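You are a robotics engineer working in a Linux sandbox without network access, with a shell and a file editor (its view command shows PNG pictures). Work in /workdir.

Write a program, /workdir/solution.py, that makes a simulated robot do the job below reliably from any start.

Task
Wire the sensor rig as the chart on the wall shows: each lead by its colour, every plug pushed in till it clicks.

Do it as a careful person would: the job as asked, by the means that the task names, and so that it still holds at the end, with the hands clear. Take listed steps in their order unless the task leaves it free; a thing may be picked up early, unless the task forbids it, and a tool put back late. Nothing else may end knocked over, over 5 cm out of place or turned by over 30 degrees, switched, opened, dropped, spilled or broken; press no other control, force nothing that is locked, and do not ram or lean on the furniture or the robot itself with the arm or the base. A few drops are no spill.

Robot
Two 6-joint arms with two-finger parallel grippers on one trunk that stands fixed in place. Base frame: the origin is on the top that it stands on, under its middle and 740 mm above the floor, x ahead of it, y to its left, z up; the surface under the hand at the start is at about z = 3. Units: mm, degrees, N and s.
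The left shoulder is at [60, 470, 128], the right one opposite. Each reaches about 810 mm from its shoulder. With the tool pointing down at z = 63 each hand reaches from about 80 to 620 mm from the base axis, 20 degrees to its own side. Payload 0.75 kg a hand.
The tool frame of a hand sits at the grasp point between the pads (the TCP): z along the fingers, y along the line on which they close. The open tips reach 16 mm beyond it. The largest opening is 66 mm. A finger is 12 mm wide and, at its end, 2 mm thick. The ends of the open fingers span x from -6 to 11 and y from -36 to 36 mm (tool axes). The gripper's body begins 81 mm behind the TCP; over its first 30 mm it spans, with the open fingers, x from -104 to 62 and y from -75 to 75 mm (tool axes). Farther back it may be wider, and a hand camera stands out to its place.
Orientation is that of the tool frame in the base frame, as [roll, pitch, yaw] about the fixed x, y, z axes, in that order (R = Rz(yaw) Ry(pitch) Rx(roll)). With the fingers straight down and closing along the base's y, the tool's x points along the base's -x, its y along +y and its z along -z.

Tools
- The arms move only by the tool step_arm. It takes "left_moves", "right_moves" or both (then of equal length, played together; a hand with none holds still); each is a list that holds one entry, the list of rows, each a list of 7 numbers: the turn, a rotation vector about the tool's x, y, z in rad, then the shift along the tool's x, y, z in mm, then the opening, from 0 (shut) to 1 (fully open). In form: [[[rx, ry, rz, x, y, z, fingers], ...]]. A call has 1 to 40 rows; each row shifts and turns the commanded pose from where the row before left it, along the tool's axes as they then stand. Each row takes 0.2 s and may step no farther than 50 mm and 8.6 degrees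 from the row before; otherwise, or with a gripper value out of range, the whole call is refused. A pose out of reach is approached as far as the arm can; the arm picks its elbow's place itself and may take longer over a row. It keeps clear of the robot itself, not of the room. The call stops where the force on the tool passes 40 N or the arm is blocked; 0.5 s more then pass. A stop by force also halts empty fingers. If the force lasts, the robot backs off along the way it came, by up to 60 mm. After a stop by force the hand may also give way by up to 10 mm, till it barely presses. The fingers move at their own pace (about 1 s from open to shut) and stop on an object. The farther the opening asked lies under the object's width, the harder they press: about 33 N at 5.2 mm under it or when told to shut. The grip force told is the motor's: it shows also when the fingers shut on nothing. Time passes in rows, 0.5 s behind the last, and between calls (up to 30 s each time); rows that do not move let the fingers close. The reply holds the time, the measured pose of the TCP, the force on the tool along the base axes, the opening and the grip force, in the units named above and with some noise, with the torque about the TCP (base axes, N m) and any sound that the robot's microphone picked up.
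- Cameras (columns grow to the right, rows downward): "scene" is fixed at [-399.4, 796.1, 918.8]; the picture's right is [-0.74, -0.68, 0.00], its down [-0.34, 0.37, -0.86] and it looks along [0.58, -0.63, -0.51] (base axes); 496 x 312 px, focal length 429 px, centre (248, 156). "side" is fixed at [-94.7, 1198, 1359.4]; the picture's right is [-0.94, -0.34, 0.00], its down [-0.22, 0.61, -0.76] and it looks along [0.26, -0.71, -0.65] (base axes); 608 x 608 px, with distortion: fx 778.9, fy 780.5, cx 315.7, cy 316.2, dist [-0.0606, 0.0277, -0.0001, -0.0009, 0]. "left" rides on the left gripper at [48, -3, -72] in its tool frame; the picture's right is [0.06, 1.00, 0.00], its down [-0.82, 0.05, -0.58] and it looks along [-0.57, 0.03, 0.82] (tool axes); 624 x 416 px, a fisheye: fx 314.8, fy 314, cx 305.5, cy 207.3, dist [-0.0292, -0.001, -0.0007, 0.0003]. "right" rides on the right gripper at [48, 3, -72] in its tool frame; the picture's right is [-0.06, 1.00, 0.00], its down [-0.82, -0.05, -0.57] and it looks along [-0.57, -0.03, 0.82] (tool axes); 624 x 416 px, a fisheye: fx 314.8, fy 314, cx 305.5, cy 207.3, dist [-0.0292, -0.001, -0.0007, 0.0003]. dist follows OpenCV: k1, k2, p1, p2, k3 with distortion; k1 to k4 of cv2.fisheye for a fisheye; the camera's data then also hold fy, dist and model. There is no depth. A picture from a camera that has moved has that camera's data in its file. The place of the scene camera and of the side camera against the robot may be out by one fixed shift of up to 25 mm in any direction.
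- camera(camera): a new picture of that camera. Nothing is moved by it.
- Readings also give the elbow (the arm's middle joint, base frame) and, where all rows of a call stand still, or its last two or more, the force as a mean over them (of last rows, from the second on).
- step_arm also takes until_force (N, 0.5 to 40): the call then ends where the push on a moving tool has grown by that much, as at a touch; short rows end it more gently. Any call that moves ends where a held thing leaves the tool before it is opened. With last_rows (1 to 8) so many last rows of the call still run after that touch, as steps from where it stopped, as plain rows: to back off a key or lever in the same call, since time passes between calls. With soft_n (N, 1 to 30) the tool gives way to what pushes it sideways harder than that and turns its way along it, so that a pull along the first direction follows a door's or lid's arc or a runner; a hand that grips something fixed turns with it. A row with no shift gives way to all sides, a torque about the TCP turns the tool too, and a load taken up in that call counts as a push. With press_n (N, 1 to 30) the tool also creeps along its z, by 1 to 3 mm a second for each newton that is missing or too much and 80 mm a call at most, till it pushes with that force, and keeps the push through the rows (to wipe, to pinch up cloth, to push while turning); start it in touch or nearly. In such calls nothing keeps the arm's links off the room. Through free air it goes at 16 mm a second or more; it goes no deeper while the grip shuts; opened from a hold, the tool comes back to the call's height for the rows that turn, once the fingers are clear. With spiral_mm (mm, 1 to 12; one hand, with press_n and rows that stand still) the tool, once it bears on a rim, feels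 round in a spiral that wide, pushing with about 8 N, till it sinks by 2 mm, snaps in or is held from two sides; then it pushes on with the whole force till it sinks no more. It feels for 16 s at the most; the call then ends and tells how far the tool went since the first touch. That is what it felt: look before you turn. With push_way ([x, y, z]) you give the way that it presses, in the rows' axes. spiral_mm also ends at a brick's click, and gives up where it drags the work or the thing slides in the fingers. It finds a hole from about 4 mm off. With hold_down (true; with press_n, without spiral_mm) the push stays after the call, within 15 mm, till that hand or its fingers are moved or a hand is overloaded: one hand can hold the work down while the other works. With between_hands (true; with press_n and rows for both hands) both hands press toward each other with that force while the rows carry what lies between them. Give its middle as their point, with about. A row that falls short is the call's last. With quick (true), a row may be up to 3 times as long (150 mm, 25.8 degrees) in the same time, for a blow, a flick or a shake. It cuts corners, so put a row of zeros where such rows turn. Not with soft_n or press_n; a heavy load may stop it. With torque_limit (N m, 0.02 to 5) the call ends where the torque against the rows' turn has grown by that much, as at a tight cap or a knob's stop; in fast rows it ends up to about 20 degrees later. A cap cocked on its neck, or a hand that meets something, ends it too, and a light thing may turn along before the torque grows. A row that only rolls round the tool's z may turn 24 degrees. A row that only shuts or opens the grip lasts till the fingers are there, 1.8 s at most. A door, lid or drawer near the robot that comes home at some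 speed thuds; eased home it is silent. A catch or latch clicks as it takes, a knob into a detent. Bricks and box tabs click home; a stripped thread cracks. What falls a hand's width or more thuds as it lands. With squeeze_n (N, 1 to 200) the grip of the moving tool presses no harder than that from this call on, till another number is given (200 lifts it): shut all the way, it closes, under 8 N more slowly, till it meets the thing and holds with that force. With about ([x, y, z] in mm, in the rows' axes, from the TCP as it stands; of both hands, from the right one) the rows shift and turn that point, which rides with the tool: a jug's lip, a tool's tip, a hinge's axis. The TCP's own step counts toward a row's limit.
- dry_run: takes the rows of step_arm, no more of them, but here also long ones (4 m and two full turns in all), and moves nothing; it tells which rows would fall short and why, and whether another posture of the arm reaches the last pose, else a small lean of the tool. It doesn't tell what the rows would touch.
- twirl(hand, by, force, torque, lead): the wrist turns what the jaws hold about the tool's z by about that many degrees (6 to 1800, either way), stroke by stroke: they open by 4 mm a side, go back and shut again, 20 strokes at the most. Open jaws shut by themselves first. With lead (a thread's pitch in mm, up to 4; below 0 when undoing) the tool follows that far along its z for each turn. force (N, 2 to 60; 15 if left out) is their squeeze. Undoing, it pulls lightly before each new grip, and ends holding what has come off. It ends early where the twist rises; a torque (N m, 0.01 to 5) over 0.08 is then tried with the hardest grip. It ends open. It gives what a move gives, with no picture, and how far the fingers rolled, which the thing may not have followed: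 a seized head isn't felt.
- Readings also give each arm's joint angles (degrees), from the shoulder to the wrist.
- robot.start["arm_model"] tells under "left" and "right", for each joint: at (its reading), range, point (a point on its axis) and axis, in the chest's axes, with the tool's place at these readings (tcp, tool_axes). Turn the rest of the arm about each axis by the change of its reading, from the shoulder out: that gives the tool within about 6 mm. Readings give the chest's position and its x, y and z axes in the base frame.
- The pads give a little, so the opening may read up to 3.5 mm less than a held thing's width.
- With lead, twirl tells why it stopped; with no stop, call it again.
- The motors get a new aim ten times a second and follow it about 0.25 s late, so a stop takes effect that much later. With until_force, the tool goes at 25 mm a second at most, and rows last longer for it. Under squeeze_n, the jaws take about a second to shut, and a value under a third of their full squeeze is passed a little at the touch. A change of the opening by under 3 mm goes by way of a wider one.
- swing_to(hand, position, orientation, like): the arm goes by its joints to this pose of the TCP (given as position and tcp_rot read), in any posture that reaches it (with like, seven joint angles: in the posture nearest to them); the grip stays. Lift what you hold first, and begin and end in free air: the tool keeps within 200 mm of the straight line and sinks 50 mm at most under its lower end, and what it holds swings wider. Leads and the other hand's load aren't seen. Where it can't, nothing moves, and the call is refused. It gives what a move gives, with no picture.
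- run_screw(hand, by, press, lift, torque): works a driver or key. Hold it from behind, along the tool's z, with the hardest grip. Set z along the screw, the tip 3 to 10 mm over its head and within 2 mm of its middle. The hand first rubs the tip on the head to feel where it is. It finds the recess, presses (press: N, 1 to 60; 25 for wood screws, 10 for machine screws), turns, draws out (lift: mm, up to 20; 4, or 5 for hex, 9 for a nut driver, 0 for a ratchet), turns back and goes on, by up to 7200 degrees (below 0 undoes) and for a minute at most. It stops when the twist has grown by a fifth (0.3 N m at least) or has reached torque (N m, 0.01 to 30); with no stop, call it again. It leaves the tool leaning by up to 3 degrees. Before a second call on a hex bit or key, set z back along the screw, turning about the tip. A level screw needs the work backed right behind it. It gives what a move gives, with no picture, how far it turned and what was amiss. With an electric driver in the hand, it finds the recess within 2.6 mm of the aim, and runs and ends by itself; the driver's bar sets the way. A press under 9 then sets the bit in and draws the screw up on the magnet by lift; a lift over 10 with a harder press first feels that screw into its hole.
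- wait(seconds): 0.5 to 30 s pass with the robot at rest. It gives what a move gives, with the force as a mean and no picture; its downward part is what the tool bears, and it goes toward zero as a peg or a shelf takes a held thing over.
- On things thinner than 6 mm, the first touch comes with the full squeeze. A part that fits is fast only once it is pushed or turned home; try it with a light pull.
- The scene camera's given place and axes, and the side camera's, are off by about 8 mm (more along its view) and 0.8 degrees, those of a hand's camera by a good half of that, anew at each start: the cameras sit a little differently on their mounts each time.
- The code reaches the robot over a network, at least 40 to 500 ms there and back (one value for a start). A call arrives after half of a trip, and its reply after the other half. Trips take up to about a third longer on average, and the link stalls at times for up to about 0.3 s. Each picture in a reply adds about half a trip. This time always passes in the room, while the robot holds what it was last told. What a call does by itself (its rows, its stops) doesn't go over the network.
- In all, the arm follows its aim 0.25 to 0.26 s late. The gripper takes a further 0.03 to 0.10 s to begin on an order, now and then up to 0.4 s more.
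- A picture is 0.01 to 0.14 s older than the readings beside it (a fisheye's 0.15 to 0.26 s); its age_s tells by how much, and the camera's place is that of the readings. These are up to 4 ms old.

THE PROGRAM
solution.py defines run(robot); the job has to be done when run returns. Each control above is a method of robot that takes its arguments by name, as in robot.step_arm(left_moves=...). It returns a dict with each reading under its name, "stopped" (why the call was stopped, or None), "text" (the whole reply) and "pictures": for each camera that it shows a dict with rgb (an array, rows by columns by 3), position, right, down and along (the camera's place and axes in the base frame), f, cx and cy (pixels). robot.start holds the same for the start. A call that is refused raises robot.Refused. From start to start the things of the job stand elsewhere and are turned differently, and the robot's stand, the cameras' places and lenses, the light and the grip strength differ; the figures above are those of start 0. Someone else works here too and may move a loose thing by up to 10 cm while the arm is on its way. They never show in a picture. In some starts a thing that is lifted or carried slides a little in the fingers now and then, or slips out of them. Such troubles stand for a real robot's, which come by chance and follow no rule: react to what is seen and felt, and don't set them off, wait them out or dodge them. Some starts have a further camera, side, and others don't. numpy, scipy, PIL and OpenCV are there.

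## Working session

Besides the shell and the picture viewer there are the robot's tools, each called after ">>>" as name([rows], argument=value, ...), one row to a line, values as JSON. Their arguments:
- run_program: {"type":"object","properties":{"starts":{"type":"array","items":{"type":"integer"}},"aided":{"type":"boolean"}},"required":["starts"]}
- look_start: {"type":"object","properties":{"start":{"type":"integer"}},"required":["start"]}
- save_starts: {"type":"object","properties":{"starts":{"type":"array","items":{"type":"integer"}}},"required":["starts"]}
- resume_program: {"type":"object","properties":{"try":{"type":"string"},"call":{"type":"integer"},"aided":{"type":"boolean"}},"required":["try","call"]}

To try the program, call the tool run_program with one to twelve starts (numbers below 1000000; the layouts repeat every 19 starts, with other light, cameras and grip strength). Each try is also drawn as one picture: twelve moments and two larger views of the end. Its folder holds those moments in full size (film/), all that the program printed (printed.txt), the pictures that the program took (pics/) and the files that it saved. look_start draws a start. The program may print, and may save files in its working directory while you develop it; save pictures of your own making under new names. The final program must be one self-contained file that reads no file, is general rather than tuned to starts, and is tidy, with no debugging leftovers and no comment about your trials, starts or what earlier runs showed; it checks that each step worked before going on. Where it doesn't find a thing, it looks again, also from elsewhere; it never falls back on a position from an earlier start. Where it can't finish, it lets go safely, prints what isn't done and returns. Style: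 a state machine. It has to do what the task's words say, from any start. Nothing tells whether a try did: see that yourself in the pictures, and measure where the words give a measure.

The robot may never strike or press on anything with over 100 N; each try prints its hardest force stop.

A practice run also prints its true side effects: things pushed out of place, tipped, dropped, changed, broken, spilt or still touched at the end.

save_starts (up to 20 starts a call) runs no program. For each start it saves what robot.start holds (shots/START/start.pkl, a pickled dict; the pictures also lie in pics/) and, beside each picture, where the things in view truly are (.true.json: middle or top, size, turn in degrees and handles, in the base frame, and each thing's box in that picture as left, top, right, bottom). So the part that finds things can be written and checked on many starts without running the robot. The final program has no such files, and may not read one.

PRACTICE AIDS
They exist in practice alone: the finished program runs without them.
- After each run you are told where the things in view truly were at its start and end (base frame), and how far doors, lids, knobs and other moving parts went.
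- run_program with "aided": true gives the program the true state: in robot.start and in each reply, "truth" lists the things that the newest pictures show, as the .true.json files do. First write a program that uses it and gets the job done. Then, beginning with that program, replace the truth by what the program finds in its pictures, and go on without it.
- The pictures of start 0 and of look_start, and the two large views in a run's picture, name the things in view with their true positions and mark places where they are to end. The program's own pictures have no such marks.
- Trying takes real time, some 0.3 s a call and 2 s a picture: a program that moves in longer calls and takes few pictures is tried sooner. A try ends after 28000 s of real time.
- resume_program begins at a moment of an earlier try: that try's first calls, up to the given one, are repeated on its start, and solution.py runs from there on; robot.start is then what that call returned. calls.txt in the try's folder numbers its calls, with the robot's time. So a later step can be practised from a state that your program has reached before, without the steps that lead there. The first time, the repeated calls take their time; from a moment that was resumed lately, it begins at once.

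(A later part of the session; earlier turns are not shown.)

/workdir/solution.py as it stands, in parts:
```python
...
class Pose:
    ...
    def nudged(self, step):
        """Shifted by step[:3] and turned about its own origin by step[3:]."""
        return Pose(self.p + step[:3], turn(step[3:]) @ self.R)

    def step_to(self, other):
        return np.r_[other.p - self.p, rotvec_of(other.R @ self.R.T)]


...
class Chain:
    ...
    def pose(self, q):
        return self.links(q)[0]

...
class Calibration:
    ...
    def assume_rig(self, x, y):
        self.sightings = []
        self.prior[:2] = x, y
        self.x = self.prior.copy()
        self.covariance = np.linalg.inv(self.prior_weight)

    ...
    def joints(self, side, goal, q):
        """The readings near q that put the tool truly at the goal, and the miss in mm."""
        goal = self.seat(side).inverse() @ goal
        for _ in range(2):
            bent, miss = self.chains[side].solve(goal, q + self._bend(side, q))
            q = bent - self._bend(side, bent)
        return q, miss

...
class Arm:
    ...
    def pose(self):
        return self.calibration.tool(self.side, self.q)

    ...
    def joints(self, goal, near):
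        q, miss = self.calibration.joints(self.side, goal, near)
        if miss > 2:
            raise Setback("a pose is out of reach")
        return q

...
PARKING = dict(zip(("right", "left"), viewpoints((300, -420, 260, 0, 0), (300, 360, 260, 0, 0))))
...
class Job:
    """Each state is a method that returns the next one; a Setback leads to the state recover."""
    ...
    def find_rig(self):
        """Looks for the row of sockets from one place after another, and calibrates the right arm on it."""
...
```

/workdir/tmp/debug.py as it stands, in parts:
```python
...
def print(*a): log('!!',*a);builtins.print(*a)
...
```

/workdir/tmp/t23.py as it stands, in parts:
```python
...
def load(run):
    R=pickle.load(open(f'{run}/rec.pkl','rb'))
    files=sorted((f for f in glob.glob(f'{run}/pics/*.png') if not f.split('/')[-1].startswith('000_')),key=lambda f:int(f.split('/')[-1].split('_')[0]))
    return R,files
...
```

```bash
cd /workdir && sed -n 330,520p src/70_job.py; cat src/20_calibration.py
```

```text
            return self.lay_down
        if self.draped:
            return self.lay_down
        self.bias = np.zeros(3)
        over = self.goal(58)
        arm.move(over.shifted((CARRY_Z - SOCKETS[self.socket, 2]) * Z), self.goal(45))
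        arm.move(self.goal(33).shifted(-2 * Z), stride=5)
        arm.edge(self.goal(29).shifted(-2 * Z), 1)
        for distance in (25, 24, 23):
            arm.edge(self.goal(distance).shifted(-2 * Z))
            if self.entry()[2] < 1.5:
                break
        before = self.nose()
        self.bias = self.measure_hold()
        if self.draped or np.linalg.norm(self.nose() - before) > 3 or np.linalg.norm(self.bias) > 1.5:
            self.misses += 1
            self.draw_clear()
            return self.line_up
        for distance in (19, 15, 11, 8, 5, 3):
            arm.edge(self.goal(distance))
        for distance in (2.5, 2, 1.5):
            if np.linalg.norm(self.entry()[1:]) > 1:
                arm.edge(self.goal(distance))
        return self.push

    def push(self):
        """Pushes harder and harder along the socket's axis till the plug clicks.

        A plug that sticks half way in is left there, to be pressed home with a new grip.
        """
        arm = self.arm
        arm.clicked = False
        with noted("push"):
            arm.edge(self.goal(0))
            arm.edge(self.goal(-2.5), 0.3)
            for force in np.arange(3, 34, 2.5):
                depth = self.entry()[0]
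                if arm.clicked or arm.force[0] < -33 or force > 8 and depth < 1.5:
                    break
                arm.lean(force * X, 0.4 * arm.pose.step_to(self.goal(-depth)))
        depth = self.entry()[0]
        arm.relax()
        if arm.clicked:
            return self.release
        print(f"push: no click with the nose {depth:.0f} mm in")
        if depth > 5:
            self.setbacks += 1
            self.unsure = True
            return self.release
        self.misses += 1
        self.draw_clear()
        self.measure_hold()
        return self.line_up

    def release(self):
        """Leaves the plug in its socket and lifts the open fingers off it."""
        self.filled.add(self.socket)
        if self.arm.clicked:
            self.latched.add(self.socket)
        else:
            self.failed.append((self.socket, self.grasp))
        self.hold = None
        self.arm.set_gap(GRASP_GAP)
        self.arm.move(self.arm.pose.shifted(45 * self.axes[:, 2] - 10 * X), stride=20)
        return self.survey

    def lay_down(self):
        """Lays the held plug on the mat, to take it anew."""
        tool = plan_lay_down(self.arm, self.hold, self.socket, self.filled, self.overviews)
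        if tool is None:
            raise Setback("there is no place to lay the plug down")
        self.arm.move(tool.shifted((CARRY_Z - LYING_Z) * Z))
        self.lower(tool)
        self.hold = None
        self.setbacks += 1
        return self.let_go

    def inspect(self):
        """Checks in close pictures which sockets have their plug, and whether it is all the way in."""
        self.unsure = False
        for arm in self.arms:
            arm.popped = False
        seen = defaultdict(list)
        for pose in INSPECTION_VIEWS:
            near = [socket for socket in self.wiring if abs(SOCKETS[socket, 1] - pose.p[1]) < 100]
            if all(any(plug.fit > 0.85 for plug in seen[socket]) for socket in near):
                continue
            view = self.look_from(pose)
            for socket in near:
                plug = find_in_socket(view, self.wiring[socket], socket)
                seen[socket] += [plug] if plug else []
        self.filled = {socket for socket in seen if seen[socket]}
        proud = {socket: np.average([-SEATED_RIM - plug.pose.p[0] for plug in seen[socket]],
                                    weights=[(plug.fit - 0.5) ** 2 for plug in seen[socket]]) for socket in self.filled}
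        self.latched &= self.filled
        self.loose = {socket for socket in proud if self.is_loose(socket, proud[socket])}
        for socket in sorted(self.loose, key=lambda socket: self.pressed[socket]):
            plug = Plug(self.wiring[socket], Pose(SOCKETS[socket] - (SEATED_RIM + proud[socket]) * X, np.eye(3)))
            if self.pressed[socket] < 4 and self.choose(plug, socket):
                return self.press_home
        return self.finish if len(self.filled) == len(self.wiring) else self.survey

    def press_home(self):
        """Takes hold of a plug that stands proud and pushes it home; one that will not latch is drawn out again."""
        arm = self.grasp.arm
        self.take_turn(arm)
        self.pressed[self.socket] += 1
        tool = grasp_pose(self.plug.pose, self.grasp.hold())
        arm.opening = GRASP_GAP / FULL_GAP
        arm.move(tool.shifted(70 * Z), tool.shifted(46 * Z))
        arm.look(self.filled)
        self.lower(tool)
        self.grip()
        if self.pressed[self.socket] > 2 and self.socket not in self.latched:
            self.filled.remove(self.socket)
            del self.pressed[self.socket]
            self.draw_clear()
            return self.lay_down
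        self.hold, arm.clicked = None, False
        enough = 19 + 3 * self.pressed[self.socket]
        with noted("press_home"):
            for force in np.arange(5, 33, 3.0):
                if force > enough and (arm.clicked or self.socket in self.latched) or arm.force[0] < -33:
                    break
                arm.lean(force * X, np.zeros(6))
        arm.relax()
        self.axes = turn(self.grasp.roll * X)
        return self.release

    def recover(self):
        """Gets the hand free, keeping a plug that it holds well."""
        arm = self.arm
        arm.relax()
        arm.send([], 4)
        if arm.holding and self.hold is not None:
            self.misses += 1
            self.draw_clear()
            return self.line_up if self.misses < 6 and self.setbacks < MOST_SETBACKS else self.let_go
        self.unsure |= self.hold is not None
        return self.let_go

    def let_go(self):
        """Sets down what the fingers hold, opens them and lifts the hand."""
        arm, hold, self.hold = self.arm, self.hold, None
        if arm.holding and hold is not None:
            arm.move(arm.pose.shifted((LYING_Z + 4 - (arm.pose @ hold).p[2]) * Z), stride=12)
        if arm.opening == 0:
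            arm.set_gap(GRASP_GAP)
        self.rise()
        if self.setbacks >= MOST_SETBACKS:
            return self.finish
        return self.survey if self.wiring else self.find_rig

    def finish(self):
        """Takes the hand clear of the work."""
        self.rise()
        self.park(self.arm)


def run(robot):
    Job(robot).run()
# ---------------------------------------------------------------- kinematics and calibration

class Chain:
    """An arm's kinematics in the base frame, as its motors read it."""

    def __init__(self, start, side):
        model = start["arm_model"][side]
        self.used = [i for i, axis in enumerate(model["axis"]) if np.linalg.norm(axis) > 0.5]
        chest = Pose(np.array(start["chest position"], float), np.array(start["chest axes"], float).T)
        self.home = np.radians(model["at"])[self.used]
        self.limits = np.radians(model["range"])[self.used]
        self.points = chest.apply(np.array(model["point"]))[self.used]
        self.axes = unit((np.array(model["axis"]) @ chest.R.T)[self.used])
        self.tool = chest @ Pose(np.array(model["tcp"], float), nearest_rotation(np.array(model["tool_axes"]).T))

    def links(self, q):
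        """The tool's pose, and each joint's axis and a point on it."""
        R, shift = np.eye(3), np.zeros(3)
        axes, points = np.empty((6, 3)), np.empty((6, 3))
        for j, joint in enumerate(turn(self.axes * (q - self.home)[:, None])):
            axes[j], points[j] = R @ self.axes[j], R @ self.points[j] + shift
            R = R @ joint
            shift = points[j] - R @ self.points[j]
        return Pose(shift, R) @ self.tool, axes, points

    def pose(self, q):
        return self.links(q)[0]

    def jacobian(self, q, point=None):
        pose, axes, points = self.links(q)
        return np.vstack([np.cross(axes, (pose.p if point is None else point) - points).T, axes.T])

    def solve(self, goal, q):
        """The joint angles near q that come closest to the goal, and the miss in mm."""
        scale = np.array([1, 1, 1, 200, 200, 200.0])
        for _ in range(40):
            miss = self.pose(q).step_to(goal) * scale
            if np.abs(miss).max() < 0.01:
                break
            J = self.jacobian(q) * scale[:, None]
            step = np.linalg.solve(J.T @ J + 25 * np.eye(6), J.T @ miss)
            q = np.clip(q + step / max(1, np.abs(step).max() / 0.4), *self.limits.T)
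        return q, float(np.linalg.norm(miss))

    def loads(self, q):
        """Rough torques (N m) that the arm's own weight puts on its joints."""
        pose, axes, points = self.links(q)
        masses = ((1, 0.8, 0.25 * points[1] + 0.75 * points[2]), (2, 0.75, 0.5 * (points[2] + points[4])),
                  (5, 0.9, pose.p - 115 * pose.R[:, 2]))
        torques = np.zeros(6)
        for last, mass, centre in masses:
            n = last + 1
            torques[:n] += mass * 9.8e-3 * (np.cross(centre - points[:n], -Z) * axes[:n]).sum(1)
        return torques


class Calibration:
    """Estimates where the rig stands and how each arm and camera differ from their readings.

    Unknowns: the rig's place and yaw in the base frame and, for each arm, the joints' offsets,
    the joints' flex under the arm's weight, the camera's shift and turn on its mount and the
    arm's shift and turn on its seat.
    """
    RIG_SPREAD = np.array([70, 150, 2, 8 * DEG])
    OFFSET_SPREAD = np.array([1.2, 1.2, 1.2, 3, 2, 3]) * DEG
    FLEX_SPREAD = np.array([1e-3, 0.15, 0.2, 0.3, 0.4, 1e-3]) * DEG
    MOUNT_SPREAD = np.r_[[5.0] * 3, [0.6 * DEG] * 3]
    SEAT_SPREAD = np.r_[[1.0] * 3, [0.5 * DEG] * 3]
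    UNMODELLED = np.diag(np.r_[[0.6] * 3, [0.12 * DEG] * 3] ** 2)

    def __init__(self, start):
        self.chains, self.mounts, self.first = {}, {}, {}
        for n, side in enumerate(("right", "left")):
            self.chains[side] = Chain(start, side)
            self.mounts[side] = read_pose(start, side).inverse() @ View(start["pictures"][side]).reported
            self.first[side] = 4 + 24 * n
        arm = np.r_[self.OFFSET_SPREAD, self.FLEX_SPREAD, self.MOUNT_SPREAD, self.SEAT_SPREAD]
        self.prior_weight = np.diag(np.r_[self.RIG_SPREAD, arm, arm] ** -2.0)
        self.prior = np.zeros(len(self.prior_weight))
        self.x = self.prior.copy()
        self.covariance = np.linalg.inv(self.prior_weight)
        self.sightings = []

    def assume_rig(self, x, y):
        self.sightings = []
        self.prior[:2] = x, y
        self.x = self.prior.copy()
        self.covariance = np.linalg.inv(self.prior_weight)

    @property
    def base(self):
        """The base frame, seen from the rig's."""
        return Pose(self.x[:3], turn(self.x[3] * Z)).inverse()

    def _part(self, side, part):
        return slice(self.first[side] + 6 * part, self.first[side] + 6 * part + 6)

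    def _bend(self, side, q):
        return self.x[self._part(side, 0)] + self.x[self._part(side, 1)] * self.chains[side].loads(q)

    def mount(self, side):
        return self.mounts[side].nudged(self.x[self._part(side, 2)])

    def seat(self, side):
        """The frame of an arm's readings, seen from the rig's."""
        foot = Pose(self.chains[side].points[0], np.eye(3))
        return self.base @ foot.nudged(self.x[self._part(side, 3)]) @ foot.inverse()

    def tool(self, side, q):
        """The tool's true pose at these readings."""
        return self.seat(side) @ self.chains[side].pose(q + self._bend(side, q))

    def joints(self, side, goal, q):
        """The readings near q that put the tool truly at the goal, and the miss in mm."""
        goal = self.seat(side).inverse() @ goal
        for _ in range(2):
            bent, miss = self.chains[side].solve(goal, q + self._bend(side, q))
            q = bent - self._bend(side, bent)
        return q, miss

    def camera(self, side, q):
        """The camera's true pose at these readings, and its derivative by the unknowns."""
        chain, base = self.chains[side], self.seat(side)
        bent = q + self._bend(side, q)
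        tool = chain.pose(bent)
        camera = tool @ self.mount(side)
        A = np.zeros((6, len(self.x)))
        J = np.kron(np.eye(2), base.R) @ chain.jacobian(bent, camera.p)
        A[:, self._part(side, 0)] = J
        A[:, self._part(side, 1)] = J * chain.loads(q)
        A[:, self._part(side, 2)] = np.kron(np.eye(2), base.R @ tool.R)
        swing = np.block([[np.eye(3), np.cross(camera.p - chain.points[0], np.eye(3))], [np.zeros((3, 3)), np.eye(3)]])
        A[:, self._part(side, 3)] = np.kron(np.eye(2), base.R) @ swing
        camera = base @ camera
        A[:3, :3] = -base.R
        A[:, 3] = -np.r_[np.cross(Z, camera.p), Z]
        return camera, A

    def expect(self, side, q):
        camera, A = self.camera(side, q)
        return camera, A @ self.covariance @ A.T + self.UNMODELLED

    def add_mount(self, side, step, weight):
        """Takes in the mount's error as measured from the fingers."""
        part = self._part(side, 2)
        self.prior[part] = self.x[part] = step
        self.prior_weight[part, part] = weight
        self.solve()

    def add_sighting(self, side, q, pose, weight):
        """Takes in a camera pose measured from the rig's face, which is too low to tell its pitch well."""
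        swing = np.r_[np.cross(Y, pose.p - 65 * Z), Y] * 0.5 * DEG
        noise = self.UNMODELLED + np.outer(swing, swing)
        self.sightings.append((side, q, pose, weight @ np.linalg.inv(np.eye(6) + noise @ weight)))
        self.solve()

    def solve(self):
        for _ in range(6):
            H, b = self.prior_weight.copy(), self.prior_weight @ (self.prior - self.x)
            for n, (side, q, pose, weight) in enumerate(self.sightings):
                camera, A = self.camera(side, q)
                miss = camera.step_to(pose)
                if 3 < n < len(self.sightings) - 1:
                    weight = weight / (1 + miss @ weight @ miss / 30)
                H += A.T @ weight @ A
                b += A.T @ weight @ miss
            self.covariance = np.linalg.inv(H)
            step = self.covariance @ b
            self.x = self.x + step
            if step @ H @ step < 20:
                break


def read_pose(reading, side):
    R = Rotation.from_euler("xyz", reading[side + "_tcp_rot"], degrees=True).as_matrix()
    return Pose(np.array(reading[side + "_position"], float), R)


def finger_outline(gap):
    """Points, tangents and outward directions on the fingertips' outline, in the tool frame."""
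    points, tangents, outward = [], [], []
    for sign in (-1, 1):
        sides = ((TIP_NEAR, TIP_FAR, np.linspace(0.15, 0.85, 8), -Y),
                 (TIP_FAR, FINGER_FAR, np.linspace(0.05, 1, 16), -Y),
                 (TIP_NEAR + TIP_THICKNESS * Y, FINGER_NEAR, np.linspace(0.1, 1, 12), X + 0.5 * Z))
        for a, b, shares, out in sides:
            mirror = np.array([1, sign, 1])
            points.append((a + shares[:, None] * (b - a) + 0.5 * gap * Y) * mirror)
            tangents.append(np.tile(unit(b - a) * mirror, (len(shares), 1)))
            outward.append(np.tile(unit(out) * mirror, (len(shares), 1)))
    return np.vstack(points), np.vstack(tangents), np.vstack(outward)


def measure_mount(views, nominal):
    """The camera's error on its mount and the weight of it, from views of the open fingers."""
    view = copy.copy(views[0])
    image = np.max([v.grey for v in views], axis=0)
    points, tangents, outward = finger_outline(view.gap)
    sight = points - nominal.p
    across = unit(np.cross(tangents, sight))
    across *= np.sign((across * outward).sum(1))[:, None]
    shifts = np.array(list(itertools.product(np.arange(-15, 15.1, 1.25), repeat=3)))
    view.pose = nominal
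    inner = view.sample(image, (points - across)[None] - shifts[:, None])
    outer = view.sample(image, (points + across)[None] - shifts[:, None])
    step = np.r_[shifts[np.clip((outer - inner) / (outer + inner + 10), -0.1, 0.3).mean(1).argmax()], np.zeros(3)]
    prior = np.diag(Calibration.MOUNT_SPREAD ** -2.0)
    for reach in (2, 1.5, 1, 0.7):
        view.pose = nominal.nudged(step)
        edges = find_edges(view, image, points, tangents, across, reach, 1)
        usable = edges.slope > 4
        if usable.sum() < 40:
            return None
        pixels, J = view.pose_jacobian(points, view.pose)
        misses, J = edges.misses(pixels), np.einsum("na,nab->nb", edges.normals, J)
        weighted = J.T * robust_weights(misses, usable) / 8
        step = step - np.linalg.solve(weighted @ J + prior, weighted @ misses + prior @ step)
    if np.mean(usable & (np.abs(misses) < 0.8)) < 0.6:
        return None
    return step, weighted @ J + prior
```

```bash
cd /workdir && cat src/10_geometry.py
```

```text
"""Wires the sensor rig as the chart on the wall shows.

A hand camera finds the rig, and the rig's face then serves as a calibration target for the
arm and its camera. The chart is read by matching its words to the labels on the rig. Each
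plug is then found, picked up, measured in the fingers, lined up with its socket and pushed home.

The states (see Job), with the ways round trouble in brackets:
    find_rig > read_chart > prepare_left_arm > survey
    survey > approach > [pull_out] > take > line_up > [lay_down] > push > release > survey
    survey > inspect > [press_home] > finish
    any state > [recover] > [let_go] > survey, or finish once there were too many setbacks

Unless said otherwise, places are in the rig's frame: the origin is on the bench under the
middle of the hub's face, x goes into the rig, y to the left and z up. Units: mm, N, radians.
"""
import contextlib
import copy
import functools
import itertools
from collections import Counter, defaultdict
from dataclasses import dataclass
from typing import NamedTuple

import cv2
import numpy as np
from scipy import ndimage
from scipy.spatial.transform import Rotation

X, Y, Z = np.eye(3)
DEG = np.pi / 180

# The rig: where the search for it begins (base frame), and its face.
RIG_GUESS = (500, -200)
RIG_EDGE = 285.0
SOCKETS = np.array([[0, y, 53.0] for y in (240, 150, 67.5, 22.5, -22.5, -67.5, -150, -240)])
HUB_PORTS = (2, 3, 4, 5)
DEVICES = (0, 1, 6, 7)
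HOLE_RADIUS, RING_INNER, RING_OUTER = 4.8, 7.6, 10.5
LABEL_BOTTOM, LABEL_TOP = 73.0, 93.0

# A plug. Its place is the middle of the front rim of its coloured body.
HUES = {"blue": 220, "green": 135, "yellow": 54, "orange": 20}
PLUG_RADIUS, REAR_RADIUS = 7.45, 4.1
BODY_LENGTH, TAPER_LENGTH = 22.4, 10.5
PLUG_TAIL = BODY_LENGTH + TAPER_LENGTH
LEAD_LENGTH, LEAD_RADIUS = 370.0, 2.5
NOSE_REACH = 22.0
SEATED_RIM = 11.5
GRIP_AT = -14.0
MAT_Z = 3.0
LYING_Z = MAT_Z + 7.5

# Corners of a finger in the tool frame; y counts outward from the finger's inner face.
TIP_NEAR, TIP_FAR = np.array([7.7, 0, 16.5]), np.array([-2.45, 0, 16.6])
FINGER_FAR, FINGER_NEAR = np.array([-9.25, 0, -25]), np.array([14.0, 9.3, -10])
TIP_THICKNESS = 1.3
FULL_GAP = 66.0


# ---------------------------------------------------------------- geometry

def unit(v):
    return v / np.linalg.norm(v, axis=-1, keepdims=True)


def turn(rotvec):
    return Rotation.from_rotvec(rotvec).as_matrix()


def rotvec_of(R):
    return Rotation.from_matrix(R).as_rotvec()


def nearest_rotation(M):
    u, _, vt = np.linalg.svd(M)
    return u @ vt


def axes_along(direction):
    """Axes with x along the direction and y level."""
    left = unit(np.cross(Z, direction))
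    return np.column_stack([direction, left, np.cross(direction, left)])


def heading(direction):
    return float(np.arctan2(direction[1], direction[0]))


def attitude(yaw, pitch, roll=0.0):
    """Tool axes with the fingers down, pitched forward, rolled about the heading and yawed."""
    return turn(yaw * Z) @ turn(roll * X) @ turn(-pitch * Y) @ np.diag([-1.0, 1.0, -1.0])


def grid(origin, across, down, width, height):
    return (origin + np.arange(width)[None, :, None] * across
            + np.arange(height)[:, None, None] * down)


@dataclass
class Pose:
    p: np.ndarray
    R: np.ndarray

    def __matmul__(self, other):
        return Pose(self.p + self.R @ other.p, self.R @ other.R)

    def inverse(self):
        return Pose(-self.R.T @ self.p, self.R.T)

    def apply(self, points):
        return points @ self.R.T + self.p

    def shifted(self, shift):
        return Pose(self.p + shift, self.R)

    def nudged(self, step):
        """Shifted by step[:3] and turned about its own origin by step[3:]."""
        return Pose(self.p + step[:3], turn(step[3:]) @ self.R)

    def step_to(self, other):
        return np.r_[other.p - self.p, rotvec_of(other.R @ self.R.T)]


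class View:
    """A fisheye picture, white-balanced, with its camera's pose, the fingers' gap and the hold on a plug."""

    def __init__(self, picture, gap=FULL_GAP, hold=None):
        self.gap, self.hold = gap, hold
        self.focal = np.array([picture["f"], picture.get("fy", picture["f"])])
        self.centre = np.array([picture["cx"], picture["cy"]])
        self.dist = np.asarray(picture["dist"], float)
        axes = np.column_stack([picture["right"], picture["down"], picture["along"]])
        self.reported = Pose(np.asarray(picture["position"], float), nearest_rotation(axes))
        self.pose = self.reported
        self.tool = None
        self.located = False
        rgb = np.asarray(picture["rgb"], np.float32)
        sample = rgb[::3, ::3].reshape(-1, 3)
        level = sample.mean(1)
        neutral = (level > 70) & (level < 235) & (np.ptp(sample, axis=1) < 0.3 * level)
        if neutral.sum() > 50:
            rgb = rgb / np.median(sample[neutral] / level[neutral, None], axis=0)
        self.rgb = rgb
        self.grey = rgb.mean(2)

    def chroma(self):
        return {colour: chroma(self.rgb, colour) for colour in HUES}

    def coloured(self):
        return {colour: is_coloured(self.chroma[colour], self.grey) for colour in HUES}

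    def ground(self):
        """Where each pixel's ray comes down to the height of a lying plug; far off if it never does."""
        height, width = self.grey.shape
        pixels = np.stack(np.meshgrid(np.arange(width), np.arange(height)), -1).astype(float)
        rays = self.rays(pixels)
        fall = np.where(self.inside(pixels, 2), np.minimum(rays[..., 2], -1e-3), -1e-3)
        return (self.pose.p + rays * ((LYING_Z - self.pose.p[2]) / fall)[..., None]).astype(np.float32)

    def lead_width(self):
        """Room enough, in pixels, for the width of a lead near the mat."""
        return int(np.clip(3400 / (self.pose.p[2] - LYING_Z), 9, 37)) | 1

    def covered(self):
        """For each colour, where leads of the other colours may hide it."""
        others = {colour: np.any([self.coloured[other] for other in other_colours(colour)], axis=0) for colour in HUES}
        return {colour: widened(others[colour], 5 + self.lead_width // 20 * 2) for colour in HUES}

    def mended(self):
        """Each colour's strength, carried on under the leads that cross it."""
        bridge = disc(self.lead_width)
        return {colour: np.where(self.covered[colour], cv2.morphologyEx(own, cv2.MORPH_CLOSE, bridge), own)
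                for colour, own in self.chroma.items()}

    def _stretch(self, angle):
        a2, k = angle * angle, self.dist
        return 1 + a2 * (k[0] + a2 * (k[1] + a2 * (k[2] + a2 * k[3])))

    def project(self, points, pose=None):
        pose = pose or self.pose
        q = (points - pose.p) @ pose.R
        radius = np.hypot(q[..., 0], q[..., 1]) + 1e-9
        angle = np.minimum(np.arctan2(radius, q[..., 2]), 1.5)
        return q[..., :2] * (angle * self._stretch(angle) / radius)[..., None] * self.focal + self.centre

    def rays(self, pixels):
        m = (pixels - self.centre) / self.focal
        radius = np.hypot(m[..., 0], m[..., 1]) + 1e-12
        angle = radius
        for _ in range(8):
            angle = radius / self._stretch(angle)
        own = np.concatenate([m * (np.sin(angle) / radius)[..., None], np.cos(angle)[..., None]], -1)
        return own @ self.pose.R.T

    def inside(self, pixels, margin=5):
        height, width = self.grey.shape
        in_lens = np.linalg.norm((pixels - self.centre) / self.focal, axis=-1) < 0.97
        return (in_lens & (pixels[..., 0] > margin) & (pixels[..., 0] < width - 1 - margin)
                & (pixels[..., 1] > margin) & (pixels[..., 1] < height - 1 - margin))

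    def sample(self, image, points, outside=0):
        """The image's values at a 2-d array of points in space."""
        pixels = self.project(points).astype(np.float32)
        return cv2.remap(image, pixels[..., 0], pixels[..., 1], cv2.INTER_LINEAR, borderValue=outside)

    def pose_jacobian(self, points, pose):
        """The points' pixels and how they move when the camera's pose is nudged."""
        pixels = self.project(points, pose)
        steps = np.diag([0.05] * 3 + [1e-4] * 3)
        columns = [(self.project(points, pose.nudged(s)) - pixels) / s.sum() for s in steps]
        return pixels, np.stack(columns, -1)


def chroma(rgb, colour):
    """How strongly each pixel shows a lead's colour; greys and other hues give zero."""
    a = rgb[..., 0] - 0.5 * (rgb[..., 1] + rgb[..., 2])
    b = 0.866 * (rgb[..., 1] - rgb[..., 2])
    cos, sin = np.cos(HUES[colour] * DEG), np.sin(HUES[colour] * DEG)
    along, across = a * cos + b * sin, np.abs(b * cos - a * sin)
    return np.maximum(along - 2.5 * np.maximum(across - 0.2 * along - 3, 0), 0).astype(np.float32)


def other_colours(colour):
    return [other for other in HUES if other != colour]


def disc(size):
    return cv2.getStructuringElement(cv2.MORPH_ELLIPSE, (size, size))


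def widened(mask, size):
    return cv2.dilate(mask.astype(np.uint8), disc(size))


def is_coloured(strength, grey):
    return strength > np.maximum(12, 0.3 * grey)


@dataclass
class Edges:
    """Edge points in a picture, with the image's slope across them and its values on both sides."""
    pixels: np.ndarray
    normals: np.ndarray
    slope: np.ndarray
    before: np.ndarray
    after: np.ndarray

    def misses(self, pixels):
        return ((pixels - self.pixels) * self.normals).sum(-1)


def find_edges(view, image, points, tangents, outward, reach, rising):
    """Searches across an outline, up to reach mm each way, for the steepest step in the image.

    rising is +1 where the image grows brighter outward and -1 where it grows darker.
    """
    start = view.project(points)
    along = unit(view.project(points + 0.1 * tangents) - start + 1e-9)
    normals = np.column_stack([along[:, 1], -along[:, 0]])
    scale = ((view.project(points + outward) - start) * normals).sum(1)
    normals *= np.where(scale < 0, -1, 1)[:, None]
    span = np.maximum(reach * np.abs(scale), 1.5)
    offsets = np.arange(-np.ceil(span.max()) - 3, np.ceil(span.max()) + 3.1, 0.5)
    line = (start[:, None] + normals[:, None] * offsets[None, :, None]).astype(np.float32)
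    profile = cv2.remap(image, line[..., 0], line[..., 1], cv2.INTER_LINEAR, borderMode=cv2.BORDER_REPLICATE)
    slope = 2 * np.reshape(rising, (-1, 1)) * ndimage.gaussian_filter1d(profile, 1.5, axis=1, order=1)
    peak = (slope >= np.roll(slope, 1, 1)) & (slope > np.roll(slope, -1, 1))
    near = np.abs(offsets) <= span[:, None]
    merit = slope * peak * near * np.exp(-0.5 * (offsets / span[:, None]) ** 2)
    rows = np.arange(len(points))
    k = merit[:, 4:-4].argmax(1) + 4
    left, top, right = slope[rows, k - 1], slope[rows, k], slope[rows, k + 1]
    fine = np.clip(0.5 * (left - right) / np.minimum(left - 2 * top + right, -1e-6), -1, 1)
    pixels = start + normals * (offsets[k] + 0.5 * fine)[:, None]
    valid = (merit[rows, k] > 0) & view.inside(pixels)
    return Edges(pixels, normals, top * valid, profile[rows, k - 4], profile[rows, k + 4])


def robust_weights(misses, usable, least=0.3):
    spread = max(least, 1.5 * np.median(np.abs(misses[usable])))
    return usable / (1 + 0.5 * (misses / spread) ** 2) ** 2 / spread ** 2
```

>>> save_starts(starts=[600007])

```text
shots/600007: start.pkl, pics/000_scene.true.json, pics/000_right.true.json, pics/000_left.true.json, pics/000_side.true.json
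```

```bash
cd /workdir && cat > tmp/repro7.py <<'E'
import pickle, sys, traceback, numpy as np
sys.path.insert(0,'.')
import solution as S
st = pickle.load(open(f'shots/{sys.argv[1]}/start.pkl','rb'))
for k in st:
    if k not in ('pictures','text','arm_model'): print(k, st[k])
print(st['arm_model'])
class R:
    start = st
    Refused = RuntimeError
    def step_arm(self, **k): print('step_arm', {a:(len(b[0]) if 'moves' in a else b) for a,b in k.items()}); raise SystemExit
j = S.Job(R())
for a in j.arms: print(a.side, np.degrees(a.q).round(1), a.pose.p)
try: j.find_rig()
except S.Setback: traceback.print_exc()
E
python3 tmp/repro7.py 600007
```

```text
stopped None
clock 0.0
left_position [287.7, -17.7, 189.9]
left_tcp_rot [178.0, -1.0, 179.6]
left_wrist_force [-0.7, 0.9, 0.2]
left_ft_torque [0.07, 0.01, -0.02]
left_finger_gap 66.0
left_grip_force 0.0
left_joint angles [65.0, 54.8, 0.0, 8.0, 0.1, 119.5, 64.6]
left_elbow [177.4, 216.7, 252.2]
right_position [320.1, -388.7, 306.4]
right_tcp_rot [-179.7, -0.9, -180.0]
right_wrist_force [0.1, 0.2, 0.6]
right_ft_torque [0.03, 0.02, -0.01]
right_finger_gap 65.9
right_grip_force 0.1
right_joint angles [17.4, -14.1, 0.0, 90.0, 0.0, 105.1, 17.3]
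right_elbow [47.7, -474.7, 435.9]
chest position [-0.1, -0.1, 128.1]
chest axes [[1.0, 0.0004, 0.0], [-0.0004, 1.0, 0.0], [0.0, 0.0, 1.0]]
{'left': {'at': [64.96, 54.76, 0.0, 8.04, 0.05, 119.47, 64.55], 'range': [[-175.0, 175.0], [-104.0, 70.0], [0.0, 0.0], [2.0, 178.0], [-175.0, 175.0], [-105.0, 126.0], [-175.0, 175.0]], 'point': [[60.0, 470.0, -48.0], [60.0, 470.0, 0.0], [60.0, 470.0, 0.0], [178.2, 216.9, 124.5], [253.5, 55.7, 215.9], [291.2, -24.9, 261.6], [289.3, -21.2, 157.0]], 'axis': [[0.0, 0.0, -1.0], [0.906, 0.4232, 0.0], [0.0, 0.0, 0.0], [0.906, 0.4232, 0.0], [-0.3764, 0.8058, -0.4571], [0.9062, 0.4228, -0.0008], [0.0175, -0.0356, 0.9992]], 'slides': [False, False, False, False, False, False, False], 'tcp': [287.7, -17.8, 62.0], 'tool_axes': [[-0.9998, 0.0065, 0.017], [0.0071, 0.9993, 0.0355], [-0.0167, 0.0356, -0.9992]]}, 'right': {'at': [17.35, -14.06, 0.0, 90.03, -0.03, 105.06, 17.28], 'range': [[-175.0, 175.0], [-104.0, 70.0], [0.0, 0.0], [2.0, 178.0], [-175.0, 175.0], [-105.0, 126.0], [-175.0, 175.0]], 'point': [[60.0, -470.0, -48.0], [60.0, -470.0, 0.0], [60.0, -470.0, 0.0], [45.6, -474.5, 305.5], [230.8, -416.6, 354.0], [323.4, -387.7, 378.3], [321.6, -388.3, 273.5]], 'axis': [[0.0, 0.0, 1.0], [-0.2982, 0.9545, 0.0], [0.0, 0.0, 0.0], [-0.2982, 0.9545, 0.0], [0.926, 0.2893, 0.2425], [-0.2981, 0.9545, -0.0005], [-0.017, -0.0058, -0.9998]], 'slides': [False, False, False, False, False, False, False], 'tcp': [320.1, -388.9, 178.5], 'tool_axes': [[-0.9999, -0.0003, 0.0162], [-0.0004, 1.0, -0.0058], [-0.0162, -0.0058, -0.9999]]}}
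right [ 17.4 -14.1  90.1  -0.  105.   17.3] [ 320.09962323 -388.70026406  306.40022214]
left [6.490e+01 5.530e+01 7.000e+00 1.000e-01 1.199e+02 6.450e+01] [287.70205392 -17.70438789 189.90231954]Traceback (most recent call last):
  File "/workdir/tmp/repro7.py", line 14, in <module>
    try: j.find_rig()
         ~~~~~~~~~~^^
  File "/workdir/solution.py", line 1749, in find_rig
    self.park(left)
    ~~~~~~~~~^^^^^^
  File "/workdir/solution.py", line 1617, in park
    arm.move(self.calibration.base @ PARKING[arm.side])
    ~~~~~~~~^^^^^^^^^^^^^^^^^^^^^^^^^^^^^^^^^^^^^^^^^^^
  File "/workdir/solution.py", line 1175, in move
    for target in self.path_through(goals, stride):
                  ~~~~~~~~~~~~~~~~~^^^^^^^^^^^^^^^
  File "/workdir/solution.py", line 1166, in path_through
    q = self.joints(pose.nudged(share * step), q)
  File "/workdir/solution.py", line 1142, in joints
    raise Setback("a pose is out of reach")
solution.Setback: a pose is out of reach
```

```bash
cd /workdir && cat > tmp/repro7b.py <<'E'
import pickle, sys, traceback, numpy as np
sys.path.insert(0,'.')
import solution as S
st = pickle.load(open(f'shots/{sys.argv[1]}/start.pkl','rb'))
class R:
    start = st
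    Refused = RuntimeError
j = S.Job(R())
j.calibration.assume_rig(*S.RIG_GUESS)
a = j.arms[1]
goal = j.calibration.base @ S.PARKING['left']
pose, q = a.pose, a.q
print(np.degrees(q).round(1), a.chain.pose(q).p, pose.p, goal.p)
step = pose.step_to(goal)
for share in np.arange(0,12)/11:
    q, miss = j.calibration.joints('left', pose.nudged(share*step), q)
    print(round(share,2), np.degrees(q).round(1), round(miss,2))
E
python3 tmp/repro7b.py 600007; ls shots | wc -l; ls shots | tr '\n' ' '
```

```text
[6.490e+01 5.530e+01 7.000e+00 1.000e-01 1.199e+02 6.450e+01] [287.70205392 -17.70438789 189.90231954] [-212.29794608  182.29561211  189.90231954] [-200.  560.  260.]
0.0 [6.490e+01 5.530e+01 7.000e+00 1.000e-01 1.199e+02 6.450e+01] 0.0
0.09 [ 63.2  70.    2.    0.  126.   62.8] 132.43
0.18 [ 61.2  70.    2.   -0.2 126.   60.5] 145.39
0.27 [ 58.8  70.    2.   -3.1 126.   52.3] 163.97
0.36 [ 54.6  70.    2.  -27.  126.    0.7] 249.05
0.45 [ 51.5  70.    2.  -38.6 126.  -22. ] 304.3
0.55 [ 48.5  70.    2.  -47.6 126.  -38.2] 343.9
0.64 [ 45.2  70.    2.  -55.5 126.  -51.7] 375.07
0.73 [ 41.5  70.    2.  -62.4 126.  -63.6] 400.28
0.82 [ 37.2  70.    2.  -68.6 126.  -74.5] 420.85
0.91 [ 32.2  70.    2.  -73.8 126.  -84.7] 437.48
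1.0 [ 26.3  70.    2.  -78.1 126.  -94.6] 450.54
26
0 1 10 11 12 13 14 15 16 17 18 2 23 25 26 27 29 3 30 4 5 6 600007 7 8 9 
```

>>> save_starts(starts=[700005,700024,700043,700062,700081,700100,700119,700138,700001,700002,700003,700004,700006,700007,700008,700009,700010,700011,700012,700013])

```text
shots/700005: start.pkl, pics/000_scene.true.json, pics/000_right.true.json, pics/000_left.true.json, pics/000_side.true.json
shots/700024: start.pkl, pics/000_scene.true.json, pics/000_right.true.json, pics/000_left.true.json, pics/000_side.true.json
shots/700043: start.pkl, pics/000_scene.true.json, pics/000_right.true.json, pics/000_left.true.json, pics/000_side.true.json
shots/700062: start.pkl, pics/000_scene.true.json, pics/000_right.true.json, pics/000_left.true.json, pics/000_side.true.json
shots/700081: start.pkl, pics/000_scene.true.json, pics/000_right.true.json, pics/000_left.true.json, pics/000_side.true.json
shots/700100: start.pkl, pics/000_scene.true.json, pics/000_right.true.json, pics/000_left.true.json, pics/000_side.true.json
shots/700119: start.pkl, pics/000_scene.true.json, pics/000_right.true.json, pics/000_left.true.json, pics/000_side.true.json
shots/700138: start.pkl, pics/000_scene.true.json, pics/000_right.true.json, pics/000_left.true.json, pics/000_side.true.json
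shots/700001: start.pkl, pics/000_scene.true.json, pics/000_right.true.json, pics/000_left.true.json, pics/000_side.true.json
shots/700002: start.pkl, pics/000_scene.true.json, pics/000_right.true.json, pics/000_left.true.json, pics/000_side.true.json
shots/700003: start.pkl, pics/000_scene.true.json, pics/000_right.true.json, pics/000_left.true.json, pics/000_side.true.json
shots/700004: start.pkl, pics/000_scene.true.json, pics/000_right.true.json, pics/000_left.true.json, pics/000_side.true.json
shots/700006: start.pkl, pics/000_scene.true.json, pics/000_right.true.json, pics/000_left.true.json, pics/000_side.true.json
shots/700007: start.pkl, pics/000_scene.true.json, pics/000_right.true.json, pics/000_left.true.json, pics/000_side.true.json
shots/700008: start.pkl, pics/000_scene.true.json, pics/000_right.true.json, pics/000_left.true.json, pics/000_side.true.json
shots/700009: start.pkl, pics/000_scene.true.json, pics/000_right.true.json, pics/000_left.true.json, pics/000_side.true.json
shots/700010: start.pkl, pics/000_scene.true.json, pics/000_right.true.json, pics/000_left.true.json, pics/000_side.true.json
shots/700011: start.pkl, pics/000_scene.true.json, pics/000_right.true.json, pics/000_left.true.json, pics/000_side.true.json
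shots/700012: start.pkl, pics/000_scene.true.json, pics/000_right.true.json, pics/000_left.true.json, pics/000_side.true.json
shots/700013: start.pkl, pics/000_scene.true.json, pics/000_right.true.json, pics/000_left.true.json, pics/000_side.true.json
```

```bash
cd /workdir && cat > tmp/starts.py <<'E'
import pickle, os, numpy as np
rows=[]
for s in os.listdir('shots'):
    st = pickle.load(open(f'shots/{s}/start.pkl','rb'))
    rows.append((int(s)%19,int(s),st))
for l,s,st in sorted(rows,key=lambda r:r[:2]):
    print(l,s,'L',np.round(st['left_position']).astype(int),np.round(st['left_joint angles']).astype(int)[[0,1,3,5]],'R',np.round(st['right_position']).astype(int),np.round(st['right_joint angles']).astype(int)[[0,1,3,5]])
E
python3 tmp/starts.py
```

```text
0 0 L [396 469 231] [ 0 -4 94 91] R [ 334 -396  237] [ 15 -14 103  92]
1 1 L [395 471 245] [ 0 -4 91 94] R [ 363 -450  253] [  4 -10  96  95]
2 2 L [396 469 282] [  0  -3  83 101] R [ 318 -333  290] [ 28 -11  90 102]
3 3 L [396 470 256] [ 0 -4 89 96] R [ 313 -377  263] [ 20 -16 100  97]
3 700001 L [394 470 202] [ 0 -4 99 86] R [ 249 -382  303] [ 25 -26 101 106]
4 4 L [287  -2 201] [ 64  40  33 108] R [ 372 -454  316] [  3  -6  80 107]
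4 23 L [394 470 202] [ 0 -4 99 86] R [ 305 -394  333] [ 17 -16  86 110]
4 700002 L [287 -15 202] [ 65  50  15 116] R [ 300 -438  286] [  8 -21 100 102]
5 5 L [396 469 255] [ 0 -4 89 96] R [ 360 -420  261] [  9 -10  94  96]
5 700003 L [396 469 264] [ 0 -3 87 97] R [ 395 -431  270] [ 7 -3 85 99]
6 6 L [287  -1 202] [ 64  40  34 108] R [ 267 -397  227] [ 19 -26 115  92]
6 25 L [287 -11 202] [ 65  45  24 112] R [ 261 -383  261] [ 23 -26 109  98]
6 600007 L [288 -18 190] [ 65  55   8 120] R [ 320 -389  306] [ 17 -14  90 105]
6 700004 L [287  -5 202] [ 64  42  30 109] R [ 320 -354  283] [ 24 -13  93 100]
7 7 L [395 469 202] [ 0 -4 99 86] R [ 337 -375  328] [ 19  -9  81 109]
7 26 L [396 469 263] [ 0 -3 87 97] R [ 311 -349  268] [ 26 -14  98  98]
7 700005 L [396 469 268] [ 0 -3 86 98] R [ 287 -402  273] [ 17 -22 103  99]
7 700024 L [394 469 202] [ 0 -4 99 86] R [ 303 -390  335] [ 18 -16  86 111]
7 700043 L [395 469 227] [ 0 -4 95 90] R [ 319 -345  232] [ 26 -13 103  91]
7 700062 L [396 469 263] [ 0 -3 87 97] R [ 351 -483  269] [ -2 -12  95  98]
7 700081 L [395 468 238] [ 0 -4 93 92] R [ 373 -449  243] [ 4 -8 96 93]
7 700100 L [287  -1 202] [ 64  40  34 107] R [ 351 -438  253] [  6 -12  98  95]
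7 700119 L [287  -3 202] [ 64  41  32 108] R [ 329 -437  251] [  7 -16 102  94]
7 700138 L [395 469 202] [ 0 -4 99 86] R [ 348 -381  302] [ 17  -9  86 104]
8 8 L [287  -2 202] [ 64  41  33 108] R [ 288 -304  327] [ 36 -11  83 109]
8 27 L [394 471 202] [  0  -4 100  86] R [ 302 -352  325] [ 26 -14  86 109]
8 700006 L [287 -10 202] [ 65  45  25 111] R [ 258 -367  302] [ 27 -23  99 105]
9 9 L [395 470 237] [ 0 -4 93 92] R [ 376 -416  244] [10 -7 95 93]
9 700007 L [395 470 246] [ 0 -4 91 94] R [ 301 -457  253] [  3 -22 107  95]
10 10 L [287  -8 202] [ 65  44  26 111] R [ 342 -408  321] [ 12 -10  83 108]
10 29 L [287  -1 202] [ 64  40  34 107] R [ 309 -342  321] [ 27 -12  85 108]
10 700008 L [396 469 257] [ 0 -4 89 96] R [ 299 -343  264] [ 28 -16 100  97]
11 11 L [287  -2 202] [ 64  41  33 108] R [ 358 -375  262] [18 -8 93 96]
11 30 L [394 469 202] [ 0 -4 99 86] R [ 324 -437  335] [  7 -14  84 111]
11 700009 L [287 -14 202] [ 65  48  18 115] R [ 305 -404  280] [ 15 -18  99 100]
12 12 L [396 470 258] [ 0 -4 88 96] R [ 283 -395  265] [ 19 -22 105  98]
12 700010 L [395 470 202] [ 0 -4 99 86] R [ 340 -396  327] [ 15 -10  82 109]
13 13 L [394 469 202] [ 0 -4 99 86] R [ 274 -388  311] [ 21 -22  96 107]
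13 700011 L [287  -9 201] [ 65  44  26 111] R [ 356 -442  306] [  6  -9  86 105]
14 14 L [394 470 202] [ 0 -4 99 86] R [ 310 -377  321] [ 20 -14  87 108]
14 700012 L [287 -12 202] [ 65  46  22 113] R [ 316 -397  258] [ 16 -17 102  96]
15 15 L [394 470 202] [ 0 -4 99 86] R [ 252 -384  323] [ 24 -25  96 110]
15 700013 L [287  -4 202] [ 64  41  32 108] R [ 382 -455  306] [  3  -5  80 105]
16 16 L [287 -14 202] [ 65  49  16 116] R [ 293 -342  294] [ 29 -16  94 103]
17 17 L [287 -14 201] [ 65  48  19 115] R [ 277 -350  321] [ 29 -18  91 108]
18 18 L [394 470 202] [ 0 -4 99 86] R [ 302 -413  312] [ 13 -18  93 106]
```

>>> save_starts(starts=[710001,710002,710003,710004,710005,710006,710007,710008,710009,710010,710011,710012,710013,710014,710015,710016,710017,710018,710019,710020])

```text
shots/710001: start.pkl, pics/000_scene.true.json, pics/000_right.true.json, pics/000_left.true.json, pics/000_side.true.json
shots/710002: start.pkl, pics/000_scene.true.json, pics/000_right.true.json, pics/000_left.true.json, pics/000_side.true.json
shots/710003: start.pkl, pics/000_scene.true.json, pics/000_right.true.json, pics/000_left.true.json, pics/000_side.true.json
shots/710004: start.pkl, pics/000_scene.true.json, pics/000_right.true.json, pics/000_left.true.json, pics/000_side.true.json
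shots/710005: start.pkl, pics/000_scene.true.json, pics/000_right.true.json, pics/000_left.true.json, pics/000_side.true.json
shots/710006: start.pkl, pics/000_scene.true.json, pics/000_right.true.json, pics/000_left.true.json, pics/000_side.true.json
shots/710007: start.pkl, pics/000_scene.true.json, pics/000_right.true.json, pics/000_left.true.json, pics/000_side.true.json
shots/710008: start.pkl, pics/000_scene.true.json, pics/000_right.true.json, pics/000_left.true.json, pics/000_side.true.json
shots/710009: start.pkl, pics/000_scene.true.json, pics/000_right.true.json, pics/000_left.true.json, pics/000_side.true.json
shots/710010: start.pkl, pics/000_scene.true.json, pics/000_right.true.json, pics/000_left.true.json, pics/000_side.true.json
shots/710011: start.pkl, pics/000_scene.true.json, pics/000_right.true.json, pics/000_left.true.json, pics/000_side.true.json
shots/710012: start.pkl, pics/000_scene.true.json, pics/000_right.true.json, pics/000_left.true.json, pics/000_side.true.json
shots/710013: start.pkl, pics/000_scene.true.json, pics/000_right.true.json, pics/000_left.true.json, pics/000_side.true.json
shots/710014: start.pkl, pics/000_scene.true.json, pics/000_right.true.json, pics/000_left.true.json, pics/000_side.true.json
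shots/710015: start.pkl, pics/000_scene.true.json, pics/000_right.true.json, pics/000_left.true.json, pics/000_side.true.json
shots/710016: start.pkl, pics/000_scene.true.json, pics/000_right.true.json, pics/000_left.true.json, pics/000_side.true.json
shots/710017: start.pkl, pics/000_scene.true.json, pics/000_right.true.json, pics/000_left.true.json, pics/000_side.true.json
shots/710018: start.pkl, pics/000_scene.true.json, pics/000_right.true.json, pics/000_left.true.json, pics/000_side.true.json
shots/710019: start.pkl, pics/000_scene.true.json, pics/000_right.true.json, pics/000_left.true.json, pics/000_side.true.json
shots/710020: start.pkl, pics/000_scene.true.json, pics/000_right.true.json, pics/000_left.true.json, pics/000_side.true.json
```

>>> save_starts(starts=[720001,720002,720003,720004,720005,720006,720007,720008,720009,720010,720011,720012,720013,720014,720015,720016,720017,720018,720019,720020])

```text
shots/720001: start.pkl, pics/000_scene.true.json, pics/000_right.true.json, pics/000_left.true.json, pics/000_side.true.json
shots/720002: start.pkl, pics/000_scene.true.json, pics/000_right.true.json, pics/000_left.true.json, pics/000_side.true.json
shots/720003: start.pkl, pics/000_scene.true.json, pics/000_right.true.json, pics/000_left.true.json, pics/000_side.true.json
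shots/720004: start.pkl, pics/000_scene.true.json, pics/000_right.true.json, pics/000_left.true.json, pics/000_side.true.json
shots/720005: start.pkl, pics/000_scene.true.json, pics/000_right.true.json, pics/000_left.true.json, pics/000_side.true.json
shots/720006: start.pkl, pics/000_scene.true.json, pics/000_right.true.json, pics/000_left.true.json, pics/000_side.true.json
shots/720007: start.pkl, pics/000_scene.true.json, pics/000_right.true.json, pics/000_left.true.json, pics/000_side.true.json
shots/720008: start.pkl, pics/000_scene.true.json, pics/000_right.true.json, pics/000_left.true.json, pics/000_side.true.json
shots/720009: start.pkl, pics/000_scene.true.json, pics/000_right.true.json, pics/000_left.true.json, pics/000_side.true.json
shots/720010: start.pkl, pics/000_scene.true.json, pics/000_right.true.json, pics/000_left.true.json, pics/000_side.true.json
shots/720011: start.pkl, pics/000_scene.true.json, pics/000_right.true.json, pics/000_left.true.json, pics/000_side.true.json
shots/720012: start.pkl, pics/000_scene.true.json, pics/000_right.true.json, pics/000_left.true.json, pics/000_side.true.json
shots/720013: start.pkl, pics/000_scene.true.json, pics/000_right.true.json, pics/000_left.true.json, pics/000_side.true.json
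shots/720014: start.pkl, pics/000_scene.true.json, pics/000_right.true.json, pics/000_left.true.json, pics/000_side.true.json
shots/720015: start.pkl, pics/000_scene.true.json, pics/000_right.true.json, pics/000_left.true.json, pics/000_side.true.json
shots/720016: start.pkl, pics/000_scene.true.json, pics/000_right.true.json, pics/000_left.true.json, pics/000_side.true.json
shots/720017: start.pkl, pics/000_scene.true.json, pics/000_right.true.json, pics/000_left.true.json, pics/000_side.true.json
shots/720018: start.pkl, pics/000_scene.true.json, pics/000_right.true.json, pics/000_left.true.json, pics/000_side.true.json
shots/720019: start.pkl, pics/000_scene.true.json, pics/000_right.true.json, pics/000_left.true.json, pics/000_side.true.json
shots/720020: start.pkl, pics/000_scene.true.json, pics/000_right.true.json, pics/000_left.true.json, pics/000_side.true.json
```

>>> save_starts(starts=[730001,730002,730003,730004,730005,730006,730007,730008,730009,730010,730011,730012,730013,730014,730015,730016,730017,730018,730019,730020])

```text
shots/730001: start.pkl, pics/000_scene.true.json, pics/000_right.true.json, pics/000_left.true.json, pics/000_side.true.json
shots/730002: start.pkl, pics/000_scene.true.json, pics/000_right.true.json, pics/000_left.true.json, pics/000_side.true.json
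shots/730003: start.pkl, pics/000_scene.true.json, pics/000_right.true.json, pics/000_left.true.json, pics/000_side.true.json
shots/730004: start.pkl, pics/000_scene.true.json, pics/000_right.true.json, pics/000_left.true.json, pics/000_side.true.json
shots/730005: start.pkl, pics/000_scene.true.json, pics/000_right.true.json, pics/000_left.true.json, pics/000_side.true.json
shots/730006: start.pkl, pics/000_scene.true.json, pics/000_right.true.json, pics/000_left.true.json, pics/000_side.true.json
shots/730007: start.pkl, pics/000_scene.true.json, pics/000_right.true.json, pics/000_left.true.json, pics/000_side.true.json
shots/730008: start.pkl, pics/000_scene.true.json, pics/000_right.true.json, pics/000_left.true.json, pics/000_side.true.json
shots/730009: start.pkl, pics/000_scene.true.json, pics/000_right.true.json, pics/000_left.true.json, pics/000_side.true.json
shots/730010: start.pkl, pics/000_scene.true.json, pics/000_right.true.json, pics/000_left.true.json, pics/000_side.true.json
shots/730011: start.pkl, pics/000_scene.true.json, pics/000_right.true.json, pics/000_left.true.json, pics/000_side.true.json
shots/730012: start.pkl, pics/000_scene.true.json, pics/000_right.true.json, pics/000_left.true.json, pics/000_side.true.json
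shots/730013: start.pkl, pics/000_scene.true.json, pics/000_right.true.json, pics/000_left.true.json, pics/000_side.true.json
shots/730014: start.pkl, pics/000_scene.true.json, pics/000_right.true.json, pics/000_left.true.json, pics/000_side.true.json
shots/730015: start.pkl, pics/000_scene.true.json, pics/000_right.true.json, pics/000_left.true.json, pics/000_side.true.json
shots/730016: start.pkl, pics/000_scene.true.json, pics/000_right.true.json, pics/000_left.true.json, pics/000_side.true.json
shots/730017: start.pkl, pics/000_scene.true.json, pics/000_right.true.json, pics/000_left.true.json, pics/000_side.true.json
shots/730018: start.pkl, pics/000_scene.true.json, pics/000_right.true.json, pics/000_left.true.json, pics/000_side.true.json
shots/730019: start.pkl, pics/000_scene.true.json, pics/000_right.true.json, pics/000_left.true.json, pics/000_side.true.json
shots/730020: start.pkl, pics/000_scene.true.json, pics/000_right.true.json, pics/000_left.true.json, pics/000_side.true.json
```

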